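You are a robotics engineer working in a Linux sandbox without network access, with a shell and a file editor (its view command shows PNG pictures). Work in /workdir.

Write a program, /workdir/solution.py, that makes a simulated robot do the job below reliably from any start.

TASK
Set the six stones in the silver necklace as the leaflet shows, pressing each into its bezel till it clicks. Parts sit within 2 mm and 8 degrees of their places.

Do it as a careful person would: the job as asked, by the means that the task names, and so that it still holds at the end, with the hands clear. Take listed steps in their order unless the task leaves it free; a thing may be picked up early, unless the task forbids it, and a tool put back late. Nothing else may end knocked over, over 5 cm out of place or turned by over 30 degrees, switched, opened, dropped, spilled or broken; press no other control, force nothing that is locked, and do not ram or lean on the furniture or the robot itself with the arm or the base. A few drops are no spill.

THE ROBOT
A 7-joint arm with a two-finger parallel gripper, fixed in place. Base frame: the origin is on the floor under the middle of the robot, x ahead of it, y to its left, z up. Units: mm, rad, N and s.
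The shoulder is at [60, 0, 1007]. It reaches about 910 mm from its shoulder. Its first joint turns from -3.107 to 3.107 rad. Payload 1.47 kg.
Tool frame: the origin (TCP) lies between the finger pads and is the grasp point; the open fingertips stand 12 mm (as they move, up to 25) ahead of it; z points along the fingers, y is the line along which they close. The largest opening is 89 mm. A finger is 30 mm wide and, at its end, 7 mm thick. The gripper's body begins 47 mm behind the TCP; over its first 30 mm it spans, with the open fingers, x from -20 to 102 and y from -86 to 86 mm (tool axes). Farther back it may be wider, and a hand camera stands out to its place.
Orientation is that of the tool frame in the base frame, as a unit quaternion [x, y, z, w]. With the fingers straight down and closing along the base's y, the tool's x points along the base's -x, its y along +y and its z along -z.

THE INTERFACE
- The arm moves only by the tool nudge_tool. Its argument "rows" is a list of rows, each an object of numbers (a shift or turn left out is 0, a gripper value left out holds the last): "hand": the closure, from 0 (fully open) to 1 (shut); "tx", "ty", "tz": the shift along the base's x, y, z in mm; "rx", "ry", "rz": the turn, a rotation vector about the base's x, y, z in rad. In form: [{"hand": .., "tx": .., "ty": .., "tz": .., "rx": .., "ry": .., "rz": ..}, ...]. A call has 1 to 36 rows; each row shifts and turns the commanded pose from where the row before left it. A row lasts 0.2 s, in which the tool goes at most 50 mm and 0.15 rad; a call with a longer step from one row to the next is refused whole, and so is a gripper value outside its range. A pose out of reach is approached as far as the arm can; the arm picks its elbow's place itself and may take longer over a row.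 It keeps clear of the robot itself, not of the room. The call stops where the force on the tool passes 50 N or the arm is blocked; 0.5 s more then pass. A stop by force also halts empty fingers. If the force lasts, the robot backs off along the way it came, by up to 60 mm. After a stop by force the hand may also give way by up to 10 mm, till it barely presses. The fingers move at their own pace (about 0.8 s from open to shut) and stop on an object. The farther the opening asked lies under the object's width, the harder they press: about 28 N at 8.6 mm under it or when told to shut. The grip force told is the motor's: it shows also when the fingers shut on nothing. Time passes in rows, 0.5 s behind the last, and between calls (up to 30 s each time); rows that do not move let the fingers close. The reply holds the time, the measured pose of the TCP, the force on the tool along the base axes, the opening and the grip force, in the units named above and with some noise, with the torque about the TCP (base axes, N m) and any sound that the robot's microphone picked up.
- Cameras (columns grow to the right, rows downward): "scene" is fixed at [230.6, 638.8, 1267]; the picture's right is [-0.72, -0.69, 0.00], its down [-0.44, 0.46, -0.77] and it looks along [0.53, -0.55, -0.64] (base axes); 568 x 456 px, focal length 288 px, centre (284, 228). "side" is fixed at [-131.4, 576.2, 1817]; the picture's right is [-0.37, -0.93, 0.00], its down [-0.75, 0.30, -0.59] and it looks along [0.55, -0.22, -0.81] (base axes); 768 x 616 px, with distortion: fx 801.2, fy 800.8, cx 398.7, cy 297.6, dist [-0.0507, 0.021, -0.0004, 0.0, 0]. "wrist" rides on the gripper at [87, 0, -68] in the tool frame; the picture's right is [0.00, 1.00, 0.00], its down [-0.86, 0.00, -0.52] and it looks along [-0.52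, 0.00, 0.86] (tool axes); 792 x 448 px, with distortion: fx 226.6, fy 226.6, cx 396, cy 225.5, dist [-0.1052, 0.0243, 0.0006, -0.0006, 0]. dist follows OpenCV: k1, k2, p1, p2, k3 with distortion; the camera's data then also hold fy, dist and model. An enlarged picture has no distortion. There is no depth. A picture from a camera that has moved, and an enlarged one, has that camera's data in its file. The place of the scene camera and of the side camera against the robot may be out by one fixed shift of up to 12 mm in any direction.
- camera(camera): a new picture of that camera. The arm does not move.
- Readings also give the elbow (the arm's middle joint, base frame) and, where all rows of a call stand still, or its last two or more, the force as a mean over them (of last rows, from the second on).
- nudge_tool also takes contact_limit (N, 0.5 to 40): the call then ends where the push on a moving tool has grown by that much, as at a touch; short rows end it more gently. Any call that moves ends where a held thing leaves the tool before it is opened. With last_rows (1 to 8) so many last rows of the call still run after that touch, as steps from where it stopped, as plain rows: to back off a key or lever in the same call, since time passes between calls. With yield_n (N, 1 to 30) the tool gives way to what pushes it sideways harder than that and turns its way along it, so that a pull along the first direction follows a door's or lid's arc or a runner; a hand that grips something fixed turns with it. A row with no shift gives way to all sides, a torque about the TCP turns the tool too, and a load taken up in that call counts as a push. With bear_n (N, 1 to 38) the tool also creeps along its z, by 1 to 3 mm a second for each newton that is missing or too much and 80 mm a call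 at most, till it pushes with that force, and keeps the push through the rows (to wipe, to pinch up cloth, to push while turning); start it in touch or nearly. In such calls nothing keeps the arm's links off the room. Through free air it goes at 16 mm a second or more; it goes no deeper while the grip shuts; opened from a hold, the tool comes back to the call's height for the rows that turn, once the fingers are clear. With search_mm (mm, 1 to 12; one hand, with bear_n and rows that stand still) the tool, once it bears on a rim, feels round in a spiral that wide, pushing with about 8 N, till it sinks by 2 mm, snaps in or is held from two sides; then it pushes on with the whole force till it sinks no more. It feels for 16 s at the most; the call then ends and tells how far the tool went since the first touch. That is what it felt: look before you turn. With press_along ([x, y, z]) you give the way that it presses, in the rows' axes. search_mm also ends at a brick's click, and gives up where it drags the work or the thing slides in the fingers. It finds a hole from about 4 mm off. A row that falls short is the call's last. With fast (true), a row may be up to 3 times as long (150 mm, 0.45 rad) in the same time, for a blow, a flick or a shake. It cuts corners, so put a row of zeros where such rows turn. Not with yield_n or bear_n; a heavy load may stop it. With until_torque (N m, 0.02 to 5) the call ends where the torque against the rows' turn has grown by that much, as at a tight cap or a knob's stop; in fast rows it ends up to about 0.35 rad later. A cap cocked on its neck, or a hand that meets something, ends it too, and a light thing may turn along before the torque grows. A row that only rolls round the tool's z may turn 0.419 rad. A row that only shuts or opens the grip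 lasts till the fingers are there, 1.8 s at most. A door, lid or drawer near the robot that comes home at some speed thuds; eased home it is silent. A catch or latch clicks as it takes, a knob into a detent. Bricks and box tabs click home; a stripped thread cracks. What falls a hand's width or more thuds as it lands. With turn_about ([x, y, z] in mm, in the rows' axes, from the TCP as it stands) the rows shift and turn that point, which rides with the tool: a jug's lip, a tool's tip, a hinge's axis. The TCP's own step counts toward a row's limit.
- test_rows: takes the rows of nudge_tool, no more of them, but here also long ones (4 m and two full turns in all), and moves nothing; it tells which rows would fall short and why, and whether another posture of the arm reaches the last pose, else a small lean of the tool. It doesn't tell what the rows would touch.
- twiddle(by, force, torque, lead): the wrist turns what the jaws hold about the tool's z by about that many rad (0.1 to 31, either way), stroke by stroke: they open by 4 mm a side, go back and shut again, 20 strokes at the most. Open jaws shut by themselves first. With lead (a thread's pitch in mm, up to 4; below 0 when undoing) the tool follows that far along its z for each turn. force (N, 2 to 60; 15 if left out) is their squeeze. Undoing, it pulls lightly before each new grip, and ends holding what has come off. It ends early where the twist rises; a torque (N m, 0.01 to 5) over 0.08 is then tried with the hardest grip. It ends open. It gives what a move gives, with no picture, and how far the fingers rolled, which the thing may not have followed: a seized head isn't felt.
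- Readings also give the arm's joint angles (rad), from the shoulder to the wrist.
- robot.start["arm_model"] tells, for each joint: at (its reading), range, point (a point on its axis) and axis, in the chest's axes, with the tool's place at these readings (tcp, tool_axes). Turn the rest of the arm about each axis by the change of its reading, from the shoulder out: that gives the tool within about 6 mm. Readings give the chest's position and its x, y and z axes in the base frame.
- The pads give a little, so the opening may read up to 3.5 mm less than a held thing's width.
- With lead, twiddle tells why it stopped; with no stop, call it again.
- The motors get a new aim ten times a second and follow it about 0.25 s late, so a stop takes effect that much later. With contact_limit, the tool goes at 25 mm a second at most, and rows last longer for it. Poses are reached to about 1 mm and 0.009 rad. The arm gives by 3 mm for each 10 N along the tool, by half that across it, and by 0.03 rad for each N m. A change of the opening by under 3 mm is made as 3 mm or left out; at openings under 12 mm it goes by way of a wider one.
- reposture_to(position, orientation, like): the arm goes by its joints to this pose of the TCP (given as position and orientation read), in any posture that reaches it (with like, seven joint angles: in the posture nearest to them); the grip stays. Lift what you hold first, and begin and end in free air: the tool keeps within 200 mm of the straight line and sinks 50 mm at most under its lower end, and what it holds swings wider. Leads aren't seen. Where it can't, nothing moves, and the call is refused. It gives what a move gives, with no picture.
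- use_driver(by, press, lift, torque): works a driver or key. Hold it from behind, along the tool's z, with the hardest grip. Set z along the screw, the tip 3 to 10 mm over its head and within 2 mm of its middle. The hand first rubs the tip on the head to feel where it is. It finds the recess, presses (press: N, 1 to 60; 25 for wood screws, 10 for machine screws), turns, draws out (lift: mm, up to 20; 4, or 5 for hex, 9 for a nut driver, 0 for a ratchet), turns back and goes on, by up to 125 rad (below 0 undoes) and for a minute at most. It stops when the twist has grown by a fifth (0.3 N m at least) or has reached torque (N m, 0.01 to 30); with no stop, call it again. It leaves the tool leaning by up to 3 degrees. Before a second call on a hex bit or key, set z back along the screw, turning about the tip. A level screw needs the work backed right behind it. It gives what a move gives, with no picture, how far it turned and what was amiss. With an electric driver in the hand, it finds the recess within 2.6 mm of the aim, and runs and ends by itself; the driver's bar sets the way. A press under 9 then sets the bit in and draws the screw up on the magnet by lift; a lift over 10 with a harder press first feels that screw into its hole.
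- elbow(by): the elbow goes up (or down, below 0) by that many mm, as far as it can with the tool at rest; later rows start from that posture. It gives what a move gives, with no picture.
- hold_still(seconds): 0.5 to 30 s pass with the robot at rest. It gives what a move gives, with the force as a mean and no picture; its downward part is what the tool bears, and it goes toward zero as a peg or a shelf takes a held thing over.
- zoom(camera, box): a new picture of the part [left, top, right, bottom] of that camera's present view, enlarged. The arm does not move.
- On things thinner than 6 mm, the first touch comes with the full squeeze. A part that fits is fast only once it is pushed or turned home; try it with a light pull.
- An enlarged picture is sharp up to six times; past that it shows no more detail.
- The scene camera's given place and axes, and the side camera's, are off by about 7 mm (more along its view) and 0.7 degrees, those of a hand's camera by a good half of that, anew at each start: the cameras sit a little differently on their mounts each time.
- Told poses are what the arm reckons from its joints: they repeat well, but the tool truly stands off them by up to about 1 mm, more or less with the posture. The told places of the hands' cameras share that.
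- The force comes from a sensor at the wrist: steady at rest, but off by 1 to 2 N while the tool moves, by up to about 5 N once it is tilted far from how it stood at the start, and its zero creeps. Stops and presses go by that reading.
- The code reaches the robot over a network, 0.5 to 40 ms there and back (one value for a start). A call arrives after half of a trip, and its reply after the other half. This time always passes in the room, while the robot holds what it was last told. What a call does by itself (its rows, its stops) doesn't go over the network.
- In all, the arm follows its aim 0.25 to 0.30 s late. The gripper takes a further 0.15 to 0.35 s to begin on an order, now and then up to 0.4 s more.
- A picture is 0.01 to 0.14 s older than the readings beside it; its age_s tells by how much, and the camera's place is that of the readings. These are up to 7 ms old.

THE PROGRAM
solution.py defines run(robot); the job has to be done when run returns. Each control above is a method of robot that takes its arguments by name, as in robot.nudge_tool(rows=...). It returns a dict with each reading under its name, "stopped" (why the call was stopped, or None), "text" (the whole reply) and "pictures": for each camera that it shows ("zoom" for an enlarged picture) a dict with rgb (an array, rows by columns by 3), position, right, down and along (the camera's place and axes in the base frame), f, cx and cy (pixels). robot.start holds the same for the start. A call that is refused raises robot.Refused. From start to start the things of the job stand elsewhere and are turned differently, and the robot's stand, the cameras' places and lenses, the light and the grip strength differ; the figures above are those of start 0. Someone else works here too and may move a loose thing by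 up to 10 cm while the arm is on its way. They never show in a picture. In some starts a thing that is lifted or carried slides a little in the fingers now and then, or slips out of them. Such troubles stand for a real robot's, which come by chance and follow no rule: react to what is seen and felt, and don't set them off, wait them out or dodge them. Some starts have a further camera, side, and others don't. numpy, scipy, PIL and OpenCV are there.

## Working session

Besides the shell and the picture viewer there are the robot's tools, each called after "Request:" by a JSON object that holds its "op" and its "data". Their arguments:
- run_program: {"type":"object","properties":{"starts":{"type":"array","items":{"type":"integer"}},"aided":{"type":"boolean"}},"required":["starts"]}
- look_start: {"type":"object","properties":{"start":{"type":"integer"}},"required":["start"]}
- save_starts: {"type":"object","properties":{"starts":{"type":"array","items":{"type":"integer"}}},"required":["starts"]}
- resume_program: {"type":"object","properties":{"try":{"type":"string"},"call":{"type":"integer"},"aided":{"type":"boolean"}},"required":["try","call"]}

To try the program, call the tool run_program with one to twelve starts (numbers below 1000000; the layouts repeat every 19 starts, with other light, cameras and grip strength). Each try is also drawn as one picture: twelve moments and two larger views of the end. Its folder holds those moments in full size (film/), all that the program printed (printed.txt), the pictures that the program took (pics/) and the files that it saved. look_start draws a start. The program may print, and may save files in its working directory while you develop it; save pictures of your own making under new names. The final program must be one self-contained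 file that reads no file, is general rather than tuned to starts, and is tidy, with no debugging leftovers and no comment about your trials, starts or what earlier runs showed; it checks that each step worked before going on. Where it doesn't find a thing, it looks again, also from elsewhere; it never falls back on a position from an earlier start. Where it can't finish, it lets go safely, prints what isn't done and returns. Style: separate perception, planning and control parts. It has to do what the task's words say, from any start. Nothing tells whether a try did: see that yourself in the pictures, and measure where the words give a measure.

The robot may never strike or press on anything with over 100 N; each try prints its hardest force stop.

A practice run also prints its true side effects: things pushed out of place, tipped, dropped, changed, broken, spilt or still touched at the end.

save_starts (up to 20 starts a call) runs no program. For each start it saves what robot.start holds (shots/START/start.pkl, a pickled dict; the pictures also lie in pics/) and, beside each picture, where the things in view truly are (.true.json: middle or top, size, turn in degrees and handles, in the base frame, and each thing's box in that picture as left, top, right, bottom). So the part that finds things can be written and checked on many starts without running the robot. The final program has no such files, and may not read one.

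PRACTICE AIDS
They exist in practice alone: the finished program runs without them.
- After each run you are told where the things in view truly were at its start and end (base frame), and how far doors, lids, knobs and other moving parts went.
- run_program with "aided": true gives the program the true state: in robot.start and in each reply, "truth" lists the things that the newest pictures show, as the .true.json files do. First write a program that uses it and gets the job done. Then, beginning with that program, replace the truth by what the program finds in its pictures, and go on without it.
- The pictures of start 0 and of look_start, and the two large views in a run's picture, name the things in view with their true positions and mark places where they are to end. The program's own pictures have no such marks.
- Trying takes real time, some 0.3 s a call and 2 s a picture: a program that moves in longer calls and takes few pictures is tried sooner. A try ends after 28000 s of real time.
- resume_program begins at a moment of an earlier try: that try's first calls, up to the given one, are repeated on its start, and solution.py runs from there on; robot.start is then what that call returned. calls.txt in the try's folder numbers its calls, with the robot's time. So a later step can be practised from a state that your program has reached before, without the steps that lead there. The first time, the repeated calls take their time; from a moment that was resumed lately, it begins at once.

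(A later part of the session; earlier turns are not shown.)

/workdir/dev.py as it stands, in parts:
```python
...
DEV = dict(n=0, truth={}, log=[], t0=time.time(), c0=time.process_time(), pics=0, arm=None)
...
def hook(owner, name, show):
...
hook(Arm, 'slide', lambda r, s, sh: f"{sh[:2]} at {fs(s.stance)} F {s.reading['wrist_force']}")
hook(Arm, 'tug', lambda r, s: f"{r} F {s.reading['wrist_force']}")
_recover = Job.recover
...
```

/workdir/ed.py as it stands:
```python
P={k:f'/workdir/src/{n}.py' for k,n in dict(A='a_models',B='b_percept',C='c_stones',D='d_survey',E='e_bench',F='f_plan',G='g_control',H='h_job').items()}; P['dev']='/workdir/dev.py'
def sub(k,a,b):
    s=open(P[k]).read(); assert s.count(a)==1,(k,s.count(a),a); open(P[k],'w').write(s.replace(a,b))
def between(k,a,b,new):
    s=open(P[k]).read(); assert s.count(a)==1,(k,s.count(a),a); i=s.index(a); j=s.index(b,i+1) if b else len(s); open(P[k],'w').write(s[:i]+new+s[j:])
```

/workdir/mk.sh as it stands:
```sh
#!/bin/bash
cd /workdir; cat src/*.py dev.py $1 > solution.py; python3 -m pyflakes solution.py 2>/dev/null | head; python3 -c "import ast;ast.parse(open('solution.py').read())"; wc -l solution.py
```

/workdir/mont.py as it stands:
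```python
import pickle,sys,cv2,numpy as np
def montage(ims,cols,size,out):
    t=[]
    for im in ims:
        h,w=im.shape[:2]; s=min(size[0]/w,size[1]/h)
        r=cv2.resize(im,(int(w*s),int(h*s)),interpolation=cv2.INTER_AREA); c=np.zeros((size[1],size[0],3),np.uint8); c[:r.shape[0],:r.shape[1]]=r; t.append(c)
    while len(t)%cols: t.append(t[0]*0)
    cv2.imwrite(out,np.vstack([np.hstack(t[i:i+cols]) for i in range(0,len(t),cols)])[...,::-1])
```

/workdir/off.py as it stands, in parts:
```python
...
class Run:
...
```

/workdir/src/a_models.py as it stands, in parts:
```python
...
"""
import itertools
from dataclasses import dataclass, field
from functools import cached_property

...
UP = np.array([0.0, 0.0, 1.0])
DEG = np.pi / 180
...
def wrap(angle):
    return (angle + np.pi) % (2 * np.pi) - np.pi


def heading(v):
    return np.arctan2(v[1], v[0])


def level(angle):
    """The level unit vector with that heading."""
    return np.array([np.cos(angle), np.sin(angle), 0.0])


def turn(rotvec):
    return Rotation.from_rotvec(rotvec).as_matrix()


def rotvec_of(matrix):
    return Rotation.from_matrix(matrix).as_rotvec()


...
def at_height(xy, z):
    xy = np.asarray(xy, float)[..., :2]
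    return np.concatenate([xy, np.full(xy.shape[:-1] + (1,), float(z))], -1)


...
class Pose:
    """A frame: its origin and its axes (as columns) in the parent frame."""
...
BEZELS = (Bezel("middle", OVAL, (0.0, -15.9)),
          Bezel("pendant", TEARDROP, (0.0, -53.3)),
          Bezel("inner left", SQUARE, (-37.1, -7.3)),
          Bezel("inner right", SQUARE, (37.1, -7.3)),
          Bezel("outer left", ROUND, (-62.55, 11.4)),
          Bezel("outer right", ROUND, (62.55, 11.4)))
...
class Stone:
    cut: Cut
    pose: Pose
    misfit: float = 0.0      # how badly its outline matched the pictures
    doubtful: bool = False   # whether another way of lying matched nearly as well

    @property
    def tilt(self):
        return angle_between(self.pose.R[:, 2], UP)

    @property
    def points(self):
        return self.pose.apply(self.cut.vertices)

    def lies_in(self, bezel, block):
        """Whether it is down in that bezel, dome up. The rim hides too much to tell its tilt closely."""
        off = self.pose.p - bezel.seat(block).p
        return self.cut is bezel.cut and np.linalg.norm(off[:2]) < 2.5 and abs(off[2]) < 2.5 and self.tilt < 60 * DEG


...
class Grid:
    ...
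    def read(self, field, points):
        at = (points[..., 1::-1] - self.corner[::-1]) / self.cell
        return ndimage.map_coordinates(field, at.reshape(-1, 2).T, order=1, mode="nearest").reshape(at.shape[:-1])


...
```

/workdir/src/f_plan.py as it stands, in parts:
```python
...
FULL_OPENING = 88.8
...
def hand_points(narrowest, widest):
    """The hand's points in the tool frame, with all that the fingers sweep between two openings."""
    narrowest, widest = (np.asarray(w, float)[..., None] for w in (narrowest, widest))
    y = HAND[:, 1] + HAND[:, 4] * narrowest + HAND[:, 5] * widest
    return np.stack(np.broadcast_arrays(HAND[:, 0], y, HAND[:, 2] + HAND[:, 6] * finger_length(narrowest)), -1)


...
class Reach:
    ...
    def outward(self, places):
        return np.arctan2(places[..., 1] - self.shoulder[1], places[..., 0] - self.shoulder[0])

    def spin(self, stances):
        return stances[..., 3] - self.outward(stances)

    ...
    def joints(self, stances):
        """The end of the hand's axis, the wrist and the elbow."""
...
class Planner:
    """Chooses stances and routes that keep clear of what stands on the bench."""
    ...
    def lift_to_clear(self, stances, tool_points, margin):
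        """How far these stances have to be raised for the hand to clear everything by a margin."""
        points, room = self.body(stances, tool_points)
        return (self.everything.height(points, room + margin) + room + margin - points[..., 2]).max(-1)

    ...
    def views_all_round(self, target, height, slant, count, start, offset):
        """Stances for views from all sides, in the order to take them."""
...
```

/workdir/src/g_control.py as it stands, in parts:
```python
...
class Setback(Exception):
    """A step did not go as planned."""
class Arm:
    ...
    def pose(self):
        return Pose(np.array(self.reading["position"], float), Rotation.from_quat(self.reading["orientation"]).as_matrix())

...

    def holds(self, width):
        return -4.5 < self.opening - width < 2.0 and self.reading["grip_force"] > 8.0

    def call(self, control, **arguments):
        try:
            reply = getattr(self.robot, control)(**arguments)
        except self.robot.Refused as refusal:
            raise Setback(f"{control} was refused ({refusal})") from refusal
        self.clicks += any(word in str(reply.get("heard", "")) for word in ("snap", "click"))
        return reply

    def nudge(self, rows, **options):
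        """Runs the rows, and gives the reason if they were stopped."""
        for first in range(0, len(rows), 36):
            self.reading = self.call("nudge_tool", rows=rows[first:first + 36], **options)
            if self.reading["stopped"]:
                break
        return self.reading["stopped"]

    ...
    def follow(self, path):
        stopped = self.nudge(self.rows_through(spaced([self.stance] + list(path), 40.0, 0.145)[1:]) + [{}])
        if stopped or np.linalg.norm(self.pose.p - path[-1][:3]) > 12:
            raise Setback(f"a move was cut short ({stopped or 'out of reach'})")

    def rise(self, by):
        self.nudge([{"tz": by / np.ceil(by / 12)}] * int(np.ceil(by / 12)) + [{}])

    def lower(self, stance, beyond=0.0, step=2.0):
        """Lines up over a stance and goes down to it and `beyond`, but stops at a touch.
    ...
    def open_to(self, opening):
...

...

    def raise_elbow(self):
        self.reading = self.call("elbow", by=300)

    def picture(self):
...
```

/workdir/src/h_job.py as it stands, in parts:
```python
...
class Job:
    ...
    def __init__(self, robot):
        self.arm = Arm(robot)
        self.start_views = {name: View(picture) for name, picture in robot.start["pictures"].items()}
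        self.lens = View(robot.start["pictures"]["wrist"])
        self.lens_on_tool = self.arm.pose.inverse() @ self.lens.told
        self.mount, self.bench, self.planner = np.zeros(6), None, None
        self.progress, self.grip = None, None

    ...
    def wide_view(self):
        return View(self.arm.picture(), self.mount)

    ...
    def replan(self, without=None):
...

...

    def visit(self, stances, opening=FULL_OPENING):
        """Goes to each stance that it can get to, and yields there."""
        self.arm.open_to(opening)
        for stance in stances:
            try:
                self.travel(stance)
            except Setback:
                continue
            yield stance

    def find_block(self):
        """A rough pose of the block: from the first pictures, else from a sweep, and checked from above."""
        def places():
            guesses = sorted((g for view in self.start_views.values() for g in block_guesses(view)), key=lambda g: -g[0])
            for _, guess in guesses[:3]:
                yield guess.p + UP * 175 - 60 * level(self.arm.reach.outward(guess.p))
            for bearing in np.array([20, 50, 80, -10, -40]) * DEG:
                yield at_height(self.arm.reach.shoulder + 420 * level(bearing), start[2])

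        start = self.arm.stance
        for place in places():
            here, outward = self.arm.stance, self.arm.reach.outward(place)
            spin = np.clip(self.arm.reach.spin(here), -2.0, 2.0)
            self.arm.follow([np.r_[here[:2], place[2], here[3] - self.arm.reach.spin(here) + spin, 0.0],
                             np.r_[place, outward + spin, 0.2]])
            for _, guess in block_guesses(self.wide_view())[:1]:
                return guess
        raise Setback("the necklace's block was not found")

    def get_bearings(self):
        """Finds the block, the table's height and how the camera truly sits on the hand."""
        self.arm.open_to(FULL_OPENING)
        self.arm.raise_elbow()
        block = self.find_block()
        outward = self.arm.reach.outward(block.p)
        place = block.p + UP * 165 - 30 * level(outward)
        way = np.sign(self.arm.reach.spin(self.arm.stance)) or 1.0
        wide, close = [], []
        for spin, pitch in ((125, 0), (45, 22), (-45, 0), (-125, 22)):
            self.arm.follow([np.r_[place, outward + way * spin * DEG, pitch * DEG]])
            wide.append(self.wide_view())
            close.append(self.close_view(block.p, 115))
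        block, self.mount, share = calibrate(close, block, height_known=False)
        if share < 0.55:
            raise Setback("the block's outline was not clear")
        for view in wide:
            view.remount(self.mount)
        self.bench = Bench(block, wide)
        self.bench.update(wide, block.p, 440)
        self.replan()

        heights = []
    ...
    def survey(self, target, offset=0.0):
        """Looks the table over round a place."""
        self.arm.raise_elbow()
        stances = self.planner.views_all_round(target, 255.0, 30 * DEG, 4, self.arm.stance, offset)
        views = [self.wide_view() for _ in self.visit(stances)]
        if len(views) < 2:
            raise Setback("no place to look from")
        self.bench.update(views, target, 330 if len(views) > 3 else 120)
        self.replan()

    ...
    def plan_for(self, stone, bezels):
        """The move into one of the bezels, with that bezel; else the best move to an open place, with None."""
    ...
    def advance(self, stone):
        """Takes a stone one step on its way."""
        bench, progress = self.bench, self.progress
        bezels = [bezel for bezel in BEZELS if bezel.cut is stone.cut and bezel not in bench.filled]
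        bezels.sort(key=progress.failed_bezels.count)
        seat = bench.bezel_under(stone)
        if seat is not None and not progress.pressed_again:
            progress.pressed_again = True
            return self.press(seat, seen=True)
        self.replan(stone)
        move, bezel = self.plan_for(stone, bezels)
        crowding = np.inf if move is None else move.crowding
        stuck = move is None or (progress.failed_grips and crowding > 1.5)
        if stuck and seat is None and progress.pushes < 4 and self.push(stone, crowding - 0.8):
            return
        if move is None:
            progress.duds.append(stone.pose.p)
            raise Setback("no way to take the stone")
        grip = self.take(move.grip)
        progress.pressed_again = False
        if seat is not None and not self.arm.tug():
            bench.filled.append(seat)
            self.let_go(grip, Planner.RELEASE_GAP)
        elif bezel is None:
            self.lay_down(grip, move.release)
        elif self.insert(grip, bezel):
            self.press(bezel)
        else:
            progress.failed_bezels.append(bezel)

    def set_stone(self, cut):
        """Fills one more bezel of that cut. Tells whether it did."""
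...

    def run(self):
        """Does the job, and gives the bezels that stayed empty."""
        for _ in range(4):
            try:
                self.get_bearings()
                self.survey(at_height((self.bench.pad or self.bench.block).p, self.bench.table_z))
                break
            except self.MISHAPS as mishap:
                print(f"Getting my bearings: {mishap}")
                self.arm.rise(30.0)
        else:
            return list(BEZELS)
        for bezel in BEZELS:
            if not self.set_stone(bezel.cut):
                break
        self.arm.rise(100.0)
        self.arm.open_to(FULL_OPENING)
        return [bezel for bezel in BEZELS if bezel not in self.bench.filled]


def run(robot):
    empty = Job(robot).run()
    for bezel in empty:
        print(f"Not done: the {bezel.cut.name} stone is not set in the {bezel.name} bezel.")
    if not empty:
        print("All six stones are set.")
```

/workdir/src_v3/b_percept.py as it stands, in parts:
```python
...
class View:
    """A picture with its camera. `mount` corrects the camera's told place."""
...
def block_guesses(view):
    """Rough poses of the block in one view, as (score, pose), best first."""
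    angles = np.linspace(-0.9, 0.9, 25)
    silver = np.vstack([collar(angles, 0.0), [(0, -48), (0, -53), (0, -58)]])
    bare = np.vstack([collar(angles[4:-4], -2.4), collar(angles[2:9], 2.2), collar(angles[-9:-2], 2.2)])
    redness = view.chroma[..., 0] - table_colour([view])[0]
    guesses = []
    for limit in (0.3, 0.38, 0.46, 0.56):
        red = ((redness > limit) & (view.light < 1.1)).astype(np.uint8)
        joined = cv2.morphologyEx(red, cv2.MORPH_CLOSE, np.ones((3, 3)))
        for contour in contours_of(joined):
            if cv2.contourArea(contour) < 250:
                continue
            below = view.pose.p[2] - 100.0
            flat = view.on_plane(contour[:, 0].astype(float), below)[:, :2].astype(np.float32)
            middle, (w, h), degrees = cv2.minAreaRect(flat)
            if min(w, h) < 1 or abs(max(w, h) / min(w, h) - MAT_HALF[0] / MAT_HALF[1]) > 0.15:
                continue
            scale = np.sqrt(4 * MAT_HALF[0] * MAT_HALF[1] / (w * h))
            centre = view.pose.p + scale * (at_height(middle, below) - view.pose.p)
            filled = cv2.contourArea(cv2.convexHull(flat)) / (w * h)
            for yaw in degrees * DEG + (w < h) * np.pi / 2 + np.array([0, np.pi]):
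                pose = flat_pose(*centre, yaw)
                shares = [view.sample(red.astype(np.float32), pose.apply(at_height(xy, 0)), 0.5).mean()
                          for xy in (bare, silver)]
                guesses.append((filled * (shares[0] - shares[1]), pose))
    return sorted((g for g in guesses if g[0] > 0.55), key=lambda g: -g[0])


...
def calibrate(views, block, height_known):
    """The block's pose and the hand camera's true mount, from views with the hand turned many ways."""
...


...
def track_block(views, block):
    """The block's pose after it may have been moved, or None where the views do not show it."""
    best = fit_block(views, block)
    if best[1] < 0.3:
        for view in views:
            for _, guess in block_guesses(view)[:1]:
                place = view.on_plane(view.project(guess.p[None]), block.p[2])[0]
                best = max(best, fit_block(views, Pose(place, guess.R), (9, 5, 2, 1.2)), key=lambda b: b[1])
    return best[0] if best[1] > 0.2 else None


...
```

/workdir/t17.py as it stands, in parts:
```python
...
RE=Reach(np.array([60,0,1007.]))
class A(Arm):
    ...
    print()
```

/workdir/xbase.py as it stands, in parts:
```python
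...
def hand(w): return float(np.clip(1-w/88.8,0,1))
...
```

Request:
{"op": "run_program", "data": {"starts": [9], "aided": true}}

```text
start 9: the program ran to its end; ended at 55 s after 20 calls; force stops 0; side effects: none; picture: runs/021_start9/film.png
truly, at the start (base frame, mm): setting block middle [373.0, 513.0, 744.0], turned -43.0 degrees; blue oval stone middle [555.0, 293.0, 736.0], turned 37.0 degrees; red teardrop stone middle [465.0, 332.0, 746.0], turned -127.0 degrees; green square stone middle [514.0, 362.0, 746.0], turned -96.0 degrees; yellow round stone middle [576.0, 427.0, 738.0], turned 149.0 degrees; green square stone middle [487.0, 241.0, 736.0], turned -43.0 degrees; yellow round stone middle [445.0, 381.0, 746.0], turned 149.0 degrees; polish bottle middle [538.0, 197.0, 769.0], turned -45.0 degrees; rouge stick middle [588.0, 247.0, 762.0], turned -45.0 degrees; stone pad middle [494.0, 368.0, 735.0], turned -40.0 degrees; dusting brush middle [637.0, 296.0, 773.0], turned -45.0 degrees; care kit tray middle [684.0, 149.0, 744.0], turned -45.0 degrees
truly, at the end (base frame, mm): setting block middle [373.0, 513.0, 744.0], turned -43.0 degrees; blue oval stone middle [555.0, 293.0, 736.0], turned 37.0 degrees; red teardrop stone middle [465.0, 332.0, 746.0], turned -127.0 degrees; green square stone middle [514.0, 362.0, 746.0], turned -96.0 degrees; yellow round stone middle [576.0, 427.0, 738.0], turned 149.0 degrees; green square stone middle [487.0, 241.0, 736.0], turned -43.0 degrees; yellow round stone middle [445.0, 381.0, 746.0], turned 149.0 degrees; polish bottle middle [538.0, 197.0, 769.0], turned -45.0 degrees; stone pad middle [494.0, 368.0, 735.0], turned -40.0 degrees; rouge stick middle [588.0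, 247.0, 762.0], turned -45.0 degrees; dusting brush middle [637.0, 296.0, 773.0], turned -45.0 degrees; care kit tray middle [684.0, 149.0, 744.0], turned -45.0 degrees
81.1, 270.5, 980.5] [ 0.78 -0.17 -0.08  2.18 -0.01  1.13  1.72] [64.0, -2.0, 1305.0] None
  like -0.8 8.0 [381.3, 270.8, 980.7] [ 1.39 -0.22 -0.65  2.18 -0.14  1.14  1.83] [86.9, -27.1, 1302.0] None
  like 0 9.5 [381.2, 270.9, 980.4] [ 0.69 -0.17  0.01  2.19  0.    1.12  1.71] [61.1, 0.9, 1304.9] None
  like -2.4 12.8 [380.7, 270.9, 980.7] [ 2.77  0.33 -2.16  2.18  0.3   1.16  1.47] [13.1, 65.1, 1294.0] None
  like 0 16.1 [380.5, 271.2, 980.6] [ 0.68 -0.18  0.02  2.19  0.    1.12  1.72] [58.9, 1.0, 1304.8] None
at 19.2 [488.4, 360.7, 979.8] [ 0.63  0.3   0.08  1.62 -0.03  1.23  0.02] [168.1, 84.0, 1271.0] None
  like -0.8 20.8 [488.3, 360.8, 980.2] [ 1.28  0.38 -0.7   1.61  0.25  1.26 -0.16] [133.9, 129.2, 1265.0] None
  like 0 22.3 [488.4, 361.0, 980.5] [ 0.74  0.3  -0.04  1.61  0.01  1.23 -0.01] [162.9, 91.0, 1271.0] None
  like -2.4 25.6 [488.2, 360.8, 980.2] [ 3.03 -0.49 -2.12  1.6  -0.43  1.3   0.27] [226.0, 27.0, 1251.9] None
  like 0 29.0 [488.4, 360.9, 980.5] [ 0.7   0.3   0.    1.61  0.    1.23 -0.01] [166.1, 88.9, 1270.9] None
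at 33.3 [427.0, 308.1, 980.1] [ 0.4   0.4   0.19  1.49  0.22  1.7  -2.57] [203.9, 73.2, 1257.1] None
  like -0.8 34.7 [427.3, 307.9, 980.4] [ 0.86  0.42 -0.4   1.47  0.4   1.76 -2.71] [182.9, 112.0, 1254.1] None
  like 0 36.1 [427.0, 308.2, 980.7] [ 0.38  0.4   0.22  1.49  0.21  1.7  -2.56] [206.1, 71.0, 1256.0] None
  like -2.4 39.7 [427.0, 308.1, 980.6] [ 2.96 -0.6  -2.14  1.49 -0.11  1.69 -2.3 ] [253.0, 10.0, 1234.0] None
  like 0 43.4 [426.8, 308.5, 980.8] [ 0.32  0.41  0.3   1.48  0.18  1.7  -2.54] [210.2, 66.1, 1255.0] None
at 45.2 [343.1, 237.9, 979.5] [ 0.33 -0.37  0.33  2.35  0.13  1.14 -2.22] [-0.9, -3.0, 1298.1] None
  like -0.8 47.0 [343.5, 237.9, 979.2] [ 1.36 -0.42 -0.59  2.35 -0.25  1.16 -1.88] [71.9, -84.1, 1292.1] None
  like 0 48.5 [343.2, 238.2, 978.8] [ 0.7  -0.34  0.    2.35  0.    1.13 -2.1 ] [22.0, -31.8, 1301.0] None
  like -2.4 51.8 [343.6, 238.2, 978.8] [ 2.83  0.56 -2.28  2.33  0.44  1.23 -2.49] [-47.9, 76.0, 1274.2] None
  like 0 55.3 [343.3, 238.1, 978.9] [ 0.7  -0.34  0.    2.35  0.    1.13 -2.11] [22.2, -31.8, 1301.2] None
time_s: 55.3
position: [343.3, 238.1, 978.9]
orientation: [0.169, 0.986, 0.002, -0.001]
wrist_force: [-0.1, -0.2, 0.4]
torque: [0.02, -0.02, 0.01]
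gripper_width: 88.7
grip_force: 0.0
joint angles: [0.696, -0.344, 0.002, 2.353, 0.003, 1.133, -2.107]
elbow: [22.2, -31.8, 1301.2]
chest position: [0.0, 0.2, 1006.9]
chest axes: [[1.0, 0.0, 0.0], [0.0, 1.0, 0.0], [0.0, 0.0, 1.0]]
```

```bash
cd /workdir && cat > t18.py <<'E'
from t17 import *
L=pickle.load(open('runs/020_start9/calls.pkl','rb')); M=L[0][2]['arm_model']; ch=np.array(L[0][2]['chest position'])
def fk(q):
    T=Pose(np.zeros(3),np.eye(3))
    for a,p,ax,x in zip(M['at'],M['point'],M['axis'],q):
        Rr=turn(np.array(ax)*(x-a)); p=np.array(p); T=T@Pose(p-Rr@p,Rr)
    return T@Pose(np.array(M['tcp']),np.array(M['tool_axes']).T)
def ik(T,like):
    f=lambda q:np.r_[(fk(q).p-T.p),300*rotvec_of(fk(q).R@T.R.T),0.5*(q-like)]
    return least_squares(f,like).x
out=[]
for name in ('020_start9','016_start17','016_start6','016_start3','016_start8'):
    for n,k,r in pickle.load(open(f'runs/{name}/calls.pkl','rb')):
        if n=='nudge_tool' and r['position'][2]>850 and len(k['rows'])>3 and 0.45<abs(r['joint angles'][2]):
            q=np.array(r['joint angles']); s=A(r).stance; T=fk(q); like=np.array([RE.outward(RE.joints(s)[1]),q[1],0,q[3],0,q[5],-RE.spin(s)]); g=ik(T,like)
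            P=np.array([fk(q+t*(g-q)).p-T.p for t in np.linspace(0,1,9)]); out.append((abs(q[2]),abs(g[2]),np.linalg.norm(P[:,:2],axis=1).max(),P[:,2].min()))
out=np.array(out)
for a,b in ((.45,.6),(.6,.8),(.8,1),(1,1.3),(1.3,1.7),(1.7,3)):
    o=out[(out[:,0]>=a)&(out[:,0]<b)]; print(a,b,len(o),'j3 after',o[:,1].max().round(2),'aside',o[:,2].mean().round(),o[:,2].max().round(),'down',o[:,3].mean().round(),o[:,3].min().round())
E
python3 t18.py
```

```text
0.45 0.6 30 j3 after 0.1 aside 1.0 3.0 down -3.0 -9.0
0.6 0.8 36 j3 after 0.06 aside 4.0 12.0 down -8.0 -23.0
0.8 1 32 j3 after 0.12 aside 10.0 25.0 down -19.0 -41.0
1 1.3 40 j3 after 0.05 aside 14.0 42.0 down -18.0 -69.0
1.3 1.7 95 j3 after 0.0 aside 39.0 591.0 down -18.0 -125.0
1.7 3 53 j3 after 0.0 aside 94.0 728.0 down -9.0 -110.0
```

Request:
{"op": "save_starts", "data": {"starts": [1000,1001,1002,1003,1004,1005,1006,1007,1008,1009,1010,1011,1012,1013,1014,1015,1016,1017,1018,1019]}}

```text
shots/1000: start.pkl, pics/000_scene.true.json, pics/000_wrist.true.json, pics/000_side.true.json
shots/1001: start.pkl, pics/000_scene.true.json, pics/000_wrist.true.json, pics/000_side.true.json
shots/1002: start.pkl, pics/000_scene.true.json, pics/000_wrist.true.json, pics/000_side.true.json
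shots/1003: start.pkl, pics/000_scene.true.json, pics/000_wrist.true.json, pics/000_side.true.json
shots/1004: start.pkl, pics/000_scene.true.json, pics/000_wrist.true.json, pics/000_side.true.json
shots/1005: start.pkl, pics/000_scene.true.json, pics/000_wrist.true.json, pics/000_side.true.json
shots/1006: start.pkl, pics/000_scene.true.json, pics/000_wrist.true.json, pics/000_side.true.json
shots/1007: start.pkl, pics/000_scene.true.json, pics/000_wrist.true.json, pics/000_side.true.json
shots/1008: start.pkl, pics/000_scene.true.json, pics/000_wrist.true.json, pics/000_side.true.json
shots/1009: start.pkl, pics/000_scene.true.json, pics/000_wrist.true.json, pics/000_side.true.json
shots/1010: start.pkl, pics/000_scene.true.json, pics/000_wrist.true.json, pics/000_side.true.json
shots/1011: start.pkl, pics/000_scene.true.json, pics/000_wrist.true.json, pics/000_side.true.json
shots/1012: start.pkl, pics/000_scene.true.json, pics/000_wrist.true.json, pics/000_side.true.json
shots/1013: start.pkl, pics/000_scene.true.json, pics/000_wrist.true.json, pics/000_side.true.json
shots/1014: start.pkl, pics/000_scene.true.json, pics/000_wrist.true.json, pics/000_side.true.json
shots/1015: start.pkl, pics/000_scene.true.json, pics/000_wrist.true.json, pics/000_side.true.json
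shots/1016: start.pkl, pics/000_scene.true.json, pics/000_wrist.true.json, pics/000_side.true.json
shots/1017: start.pkl, pics/000_scene.true.json, pics/000_wrist.true.json, pics/000_side.true.json
shots/1018: start.pkl, pics/000_scene.true.json, pics/000_wrist.true.json, pics/000_side.true.json
shots/1019: start.pkl, pics/000_scene.true.json, pics/000_wrist.true.json, pics/000_side.true.json
```

```bash
cd /workdir && python3 - <<'E'
from ed import *
sub('G','''    def raise_elbow(self):
        self.reading = self.call("elbow", by=300)
''','''    def untwist(self):
        """Brings the elbow back over the line from shoulder to wrist. The hand ends where it was."""
        stance, like = self.stance, np.array(self.reading["joint angles"])
        like[::2] = self.reach.outward(self.reach.joints(stance)[1]), 0.0, 0.0, -self.reach.spin(stance)
        with suppress(Setback):
            self.reading = self.call("reposture_to", position=self.reading["position"],
                                     orientation=self.reading["orientation"], like=like.tolist())
''')
sub('G','''    def holds(self, width):''','''    @property
    def twisted(self):
        return abs(self.reading["joint angles"][2]) > 0.6

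    def holds(self, width):''')
sub('A','''import itertools
''','''import itertools
from contextlib import suppress
''')
sub('H','''    def visit(self, stances, opening=FULL_OPENING):
        """Goes to each stance that it can get to, and yields there."""
        self.arm.open_to(opening)
        for stance in stances:
            try:
''','''    def straighten(self):
        """Undoes the twist that the arm gathers in going round things. The hand sways, so it rises first."""
        if self.arm.twisted:
            lift = max(self.planner.lift_to_clear(self.arm.stance, hand_points(self.arm.opening, FULL_OPENING), 55.0), 1.0)
            if self.arm.pose.p[2] + lift < self.bench.table_z + Planner.CEILING:
                self.arm.rise(lift)
                self.arm.untwist()

    def visit(self, stances, opening=FULL_OPENING):
        """Goes to each stance that it can get to, and yields there."""
        self.arm.open_to(opening)
        for stance in stances:
            self.straighten()
            try:
''')
between('H','    def find_block(self):','        wide, close = [], []','''    def find_block(self):
        """A rough pose of the block on which views from two places agree; the leaflet shows blocks too.

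        As long as nothing is known of the table, the hand keeps the height that it started at.
        """
        reach = self.arm.reach
        seen = [(view, guess) for view in self.start_views for guess in block_guesses(view)]
        bearings = [reach.outward(guess.p) for _, guess in seen[:1]] + list(np.array([20, 50, 80, -10, -40]) * DEG)
        for i, bearing in enumerate(bearings):
            place = at_height(reach.shoulder + 440 * level(bearing), self.start_height)
            self.arm.follow([np.r_[place, bearing + (-1) ** (i // 2) * self.spin_way * 2.0, 0.2]])
            view = self.wide_view()
            for guess in block_guesses(view):
                if any(np.linalg.norm(guess.p - other.p) < 70 and np.linalg.norm(view.pose.p - earlier.pose.p) > 100
                       for earlier, other in seen):
                    return guess
                seen.append((view, guess))
        raise Setback("the necklace's block was not found")

    def get_bearings(self):
        """Finds the block, the table's height and how the camera truly sits on the hand."""
        self.arm.open_to(FULL_OPENING)
        self.arm.rise(max(self.start_height - self.arm.pose.p[2], 1.0))
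        self.arm.untwist()
        block = self.find_block()
        outward = self.arm.reach.outward(block.p)
        place = block.p + UP * 165 - 30 * level(outward)
        way = np.sign(self.arm.reach.spin(self.arm.stance)) or 1.0
        self.arm.follow([np.r_[at_height(place, self.start_height), outward + way * 125 * DEG, 0.0]])
''')
sub('H','''            self.arm.follow([np.r_[place, bearing + (-1) ** (i // 2) * self.spin_way * 2.0, 0.2]])''','''            self.arm.follow([np.r_[place, bearing + spin, 0.2]])''')
sub('H','''        for i, bearing in enumerate(bearings):
''','''        spin = np.copysign(2.0, reach.spin(self.arm.stance))
        for bearing in bearings:
''')
sub('H','''        self.start_views = {name: View(picture) for name, picture in robot.start["pictures"].items()}
''','''        self.start_views = [View(picture) for picture in robot.start["pictures"].values()]
        self.start_height = self.arm.pose.p[2]
''')
sub('H','''        self.arm.raise_elbow()
        stances = self.planner.views_all_round(target, 255.0''','''        stances = self.planner.views_all_round(target, 255.0''')
sub('H','''        self.replan(stone)
        move, bezel = self.plan_for(stone, bezels)''','''        self.straighten()
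        self.replan(stone)
        move, bezel = self.plan_for(stone, bezels)''')
E
grep -n "raise_elbow" src/*.py; ls shots/1000 shots/1000/pics; python3 -c "
import json;print(json.load(open('/workdir/shots/1000/pics/000_scene.true.json'))[0] if 0 else open(__import__('glob').glob('/workdir/shots/1000/pics/*scene.true.json')[0]).read()[:400])"
```

```text
shots/1000:
pics
start.pkl

shots/1000/pics:
000_scene.json
000_scene.png
000_scene.true.json
000_side.json
000_side.png
000_side.true.json
000_wrist.json
000_wrist.png
000_wrist.true.json
{"time_s": 0.0, "things": [{"name": "setting block", "centre": [359.0, 457.0, 744.0], "size": [190.0, 160.0, 28.0], "yaw": -63.0, "tilt": 0, "foot_top_z": [730.0, 758.0], "box": [157, 275, 220, 357]}, {"name": "blue oval stone", "centre": [574.0, 280.0, 742.0], "size": [32.0, 23.0, 13.0], "yaw": -124.0, "tilt": 42, "foot_top_z": [728.0, 756.0], "box": [143, 249, 153, 256]}, {"name": "red teardrop 
```

```bash
cd /workdir && cat > t19.py <<'E'
from off import *
from multiprocessing import Pool
def one(job):
    kind,name=job; out=[]
    if kind=='s':
        S=pickle.load(open(f'shots/{name}/start.pkl','rb'))
        T=[t for f in glob.glob(f'shots/{name}/pics/*.true.json') for t in json.load(open(f))['things'] if t['name']=='setting block'][0]
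        V=[(c,View(p)) for c,p in S['pictures'].items()]
    else:
        r=Run(name); r.mount=np.zeros(6); T=dict(centre=r.block.p,yaw=heading(r.block.R[:,0])/DEG)
        V=[('hand',r.view(i)) for i in r.file if i<17 and r.L[i][0]=='camera']
    for c,v in V:
        G=block_guesses(v); e=[(np.linalg.norm(g.p-at_height(T['centre'],752)),abs(wrap(heading(g.R[:,0])-T['yaw']*DEG))/DEG) for g in G]
        out.append((name,c,e))
    return out
jobs=[('s',n) for n in sorted(os.listdir('shots'),key=int)]+[('r',os.path.basename(d)) for d in sorted(glob.glob('runs/01[6-9]_*')+glob.glob('runs/020_*'))]
R=sum(Pool(8).map(one,jobs),[])
for cam in ('scene','side','wrist','hand'):
    X=[x for x in R if x[1]==cam]; good=[x for x in X if x[2] and x[2][0][0]<70 and x[2][0][1]<15]; d=np.array([x[2][0] for x in good])
    print(cam,len(X),'first right',len(good),'err',np.percentile(d[:,0],[50,90,100]).round(),d[:,1].max().round(),'false first',[(x[0],np.round(x[2][0])) for x in X if x[2] and x not in good],'false any',sum(any(a>70 or b>15 for a,b in x[2]) for x in X))
names={x[0] for x in R if x[1]=='scene'}
print('no start guess',[n for n in names if not any(x[2] and x[2][0][0]<70 for x in R if x[0]==n)])
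print('hand missed',[x[0] for x in R if x[1]=='hand' and not x[2]])
E
python3 - <<'E'
from ed import *
sub('B','''    """Rough poses of the block in one view, as (score, pose), best first."""''','''    """Rough poses of the block in one view, the likeliest first."""''')
sub('B','''    return sorted((g for g in guesses if g[0] > 0.55), key=lambda g: -g[0])''','''    return [pose for score, pose in sorted(guesses, key=lambda g: -g[0]) if score > 0.55]''')
sub('B','''            for _, guess in block_guesses(view)[:1]:''','''            for guess in block_guesses(view)[:1]:''')
E
nproc; time python3 t19.py
python3 - <<'E'
from ed import *
sub('B','''    for limit in (0.3, 0.38, 0.46, 0.56):
        red = ((redness > limit) & (view.light < 1.1)).astype(np.uint8)
        joined = cv2.morphologyEx(red, cv2.MORPH_CLOSE, np.ones((3, 3)))
''','''    for limit, bridge in itertools.product((0.22, 0.3, 0.38, 0.46, 0.56), (3, 9, 17)):
        red = ((redness > limit) & (view.light < 1.1)).astype(np.uint8)
        joined = cv2.morphologyEx(red, cv2.MORPH_CLOSE, np.ones((bridge, bridge)))
''')
E
time python3 t19.py
```

```text
2
scene 39 first right 36 err [15. 28. 36.] 2.0 false first [('13', array([72.,  0.])), ('1004', array([72.,  1.])), ('1011', array([74.,  1.]))] false any 8
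side 39 first right 38 err [10. 17. 20.] 1.0 false first [] false any 5
wrist 39 first right 36 err [ 7. 15. 37.] 1.0 false first [] false any 4
hand 140 first right 136 err [ 6. 11. 24.] 1.0 false first [('020_start16', array([574.,   7.]))] false any 23
no start guess []
hand missed ['016_start7', '020_start16', '020_start16']
scene 39 first right 38 err [17. 32. 61.] 2.0 false first [('13', array([72.,  0.]))] false any 14
side 39 first right 38 err [11. 18. 23.] 1.0 false first [] false any 7
wrist 39 first right 37 err [ 9. 16. 31.] 2.0 false first [] false any 4
hand 140 first right 140 err [ 5. 11. 16.] 1.0 false first [] false any 28
no start guess []
hand missed []
real	0m9.716s
user	0m15.130s
sys	0m1.818s

real	0m20.682s
user	0m34.407s
sys	0m1.599s
```

```bash
cd /workdir && python3 - <<'E'
from ed import *
sub('H','''        block, self.mount, share = calibrate(close, block, height_known=False)
''','''        again = [g.p for view in wide for g in block_guesses(view)[:1] if np.linalg.norm(g.p - block.p) < 70]
        block = Pose(np.median(again + [block.p], 0), block.R)
        block, self.mount, share = calibrate(close, block, height_known=False)
''')
between('H','    def run(self):',None,'''    def run(self):
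        for _ in range(4):
            try:
                self.get_bearings()
                self.survey(at_height((self.bench.pad or self.bench.block).p, self.bench.table_z))
                break
            except self.MISHAPS as mishap:
                print(f"Getting my bearings: {mishap}")
        else:
            return
        for bezel in BEZELS:
            if not self.set_stone(bezel.cut):
                break

    def withdraw(self):
        self.arm.rise(max(self.start_height - self.arm.pose.p[2], 1.0))
        self.arm.open_to(FULL_OPENING)

    @property
    def empty_bezels(self):
        return [bezel for bezel in BEZELS if self.bench is None or bezel not in self.bench.filled]


def run(robot):
    job = Job(robot)
    try:
        job.run()
    except Job.MISHAPS as mishap:
        print(f"I cannot go on: {mishap}")
    job.withdraw()
    for bezel in job.empty_bezels:
        print(f"Not done: the {bezel.cut.name} stone is not set in the {bezel.name} bezel.")
    if not job.empty_bezels:
        print("All six stones are set.")
''')
sub('H','''        self.arm.open_to(FULL_OPENING)
        self.arm.rise(max(self.start_height - self.arm.pose.p[2], 1.0))
        self.arm.untwist()''','''        self.withdraw()
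        self.arm.untwist()''')
sub('G','''    def rise(self, by):
        self.nudge([{"tz": by / np.ceil(by / 12)}] * int(np.ceil(by / 12)) + [{}])
''','''    def rise(self, by):
        count = int(np.ceil(max(by, 0.0) / 12))
        self.nudge([{"tz": by / count} for _ in range(count)] + [{}])
''')
sub('H','self.arm.rise(max(self.start_height - self.arm.pose.p[2], 1.0))','self.arm.rise(self.start_height - self.arm.pose.p[2])')
sub('H','''            lift = max(self.planner.lift_to_clear(self.arm.stance, hand_points(self.arm.opening, FULL_OPENING), 55.0), 1.0)
''','''            lift = self.planner.lift_to_clear(self.arm.stance, hand_points(0.0, FULL_OPENING), 55.0)
''')
sub('dev','''hook(Arm, 'tug',''','''hook(Arm, 'untwist', lambda r, s: f"{DEV['log'][-1][0]} j3 {s.reading['joint angles'][2]} z {s.pose.p[2]:.0f} {s.reading['stopped']}")
hook(Arm, 'tug',''')
E
./mk.sh; cat rstat.py | head -40
```

```text
2026 solution.py
import re,sys,glob,collections
import numpy as np
pre=sys.argv[1]; P=[]; ins=collections.Counter(); msgs=collections.Counter(); turns=[]; forces=collections.Counter(); heard=collections.Counter()
for d in sorted(glob.glob(f'/workdir/runs/{pre}_start*'),key=lambda s:int(s.split('start')[-1])):
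    L=[l for l in open(d+'/printed.txt') if l.strip()]; s=d.split('start')[-1]; pend=None
    for i,l in enumerate(L):
        if not l.startswith('['): msgs[s+': '+l.strip()[:90]]+=('All six' not in l); continue
        if ' heard ' in l and 'heard None' not in l: heard[l.split(' heard ')[1].split(' stop')[0]]+=1
        if ' press ' in l:
            j=i-1; lows=[]; snap=0; f=None
            while j>0 and 'hover_over' not in L[j] and 'fit_stone' not in L[j]:
                if ' lower ' in L[j]: lows.append(float(L[j].split('short')[1].split()[0]))
                if 'snap' in L[j]: snap+=1
                if 'bear_down' in L[j] and f is None: f=L[j].split('bear_down')[1].split()[0]
                if 'feel_for' in L[j]: ins['search']+=1
                j-=1
            forces[f]+=1; P.append(lows[:2][::-1]+[snap]) if len(lows)>1 else None
            if 'HOME=False' in l or snap!=1: print('  press',s,l[:6],lows[::-1],snap,l.split('press')[1][:30])
        if 'hover_over' in l: ins['all']+=1
        if 'fit_stone' in l:
            t=re.search(r'truth.*tilt (\d+)',l); m=re.search(r'tilt (\d+) yaw \S+ misfit (\S+) lead (\S+)',l)
            if pend: turns.append(pend+' -> '+(t[1] if t else '?')); pend=None
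            if m and t and (abs(int(m[1])-int(t[1]))>8 or float(m[3])<1.25 or float(m[2])>.3): print('  fit',s,l[:6],l.split('fit_stone')[1][:9],m.groups(),t[1])
            if not m or not t: print('  fit?',s,l.strip()[:90])
            last=(l.split('fit_stone')[1].split()[1][:3],m and m[1])
        if ' choose cost' in l and 'turning_moves' in ''.join(L[max(i-6,0):i]) and 'setting_moves' not in L[i-1]:
            p=re.findall(r'pitch (-?\d+)',l); pend=f"{s}{l[:5]} {last[0]} {last[1]} c{l.split('cost ')[1].split()[0]} p{p[0]},{p[1]} t{l.split(' tilt ')[1].strip()}"
P=np.array(P); print('before',P[:,0].min(),P[:,0].mean().round(2),P[:,0].max(),'after',P[:,1].min(),P[:,1].mean().round(2),P[:,1].max(),'diff',(P[:,0]-P[:,1]).min().round(2),dict(forces),dict(ins),dict(heard))
for k,v in msgs.items():
    if v and 'Not done' not in k: print(v,k)
good=[t for t in turns if t.endswith('-> 0') and int(t.split(' t')[-1].split()[0])<45 or t.endswith('-> 90') and 85<int(t.split(' t')[-1].split()[0])<100]
print('turns as planned',len(good),'of',len(turns),'(of them flips',sum(t.endswith('90') for t in good),')'); [print('  ',t) for t in turns if t not in good]
```

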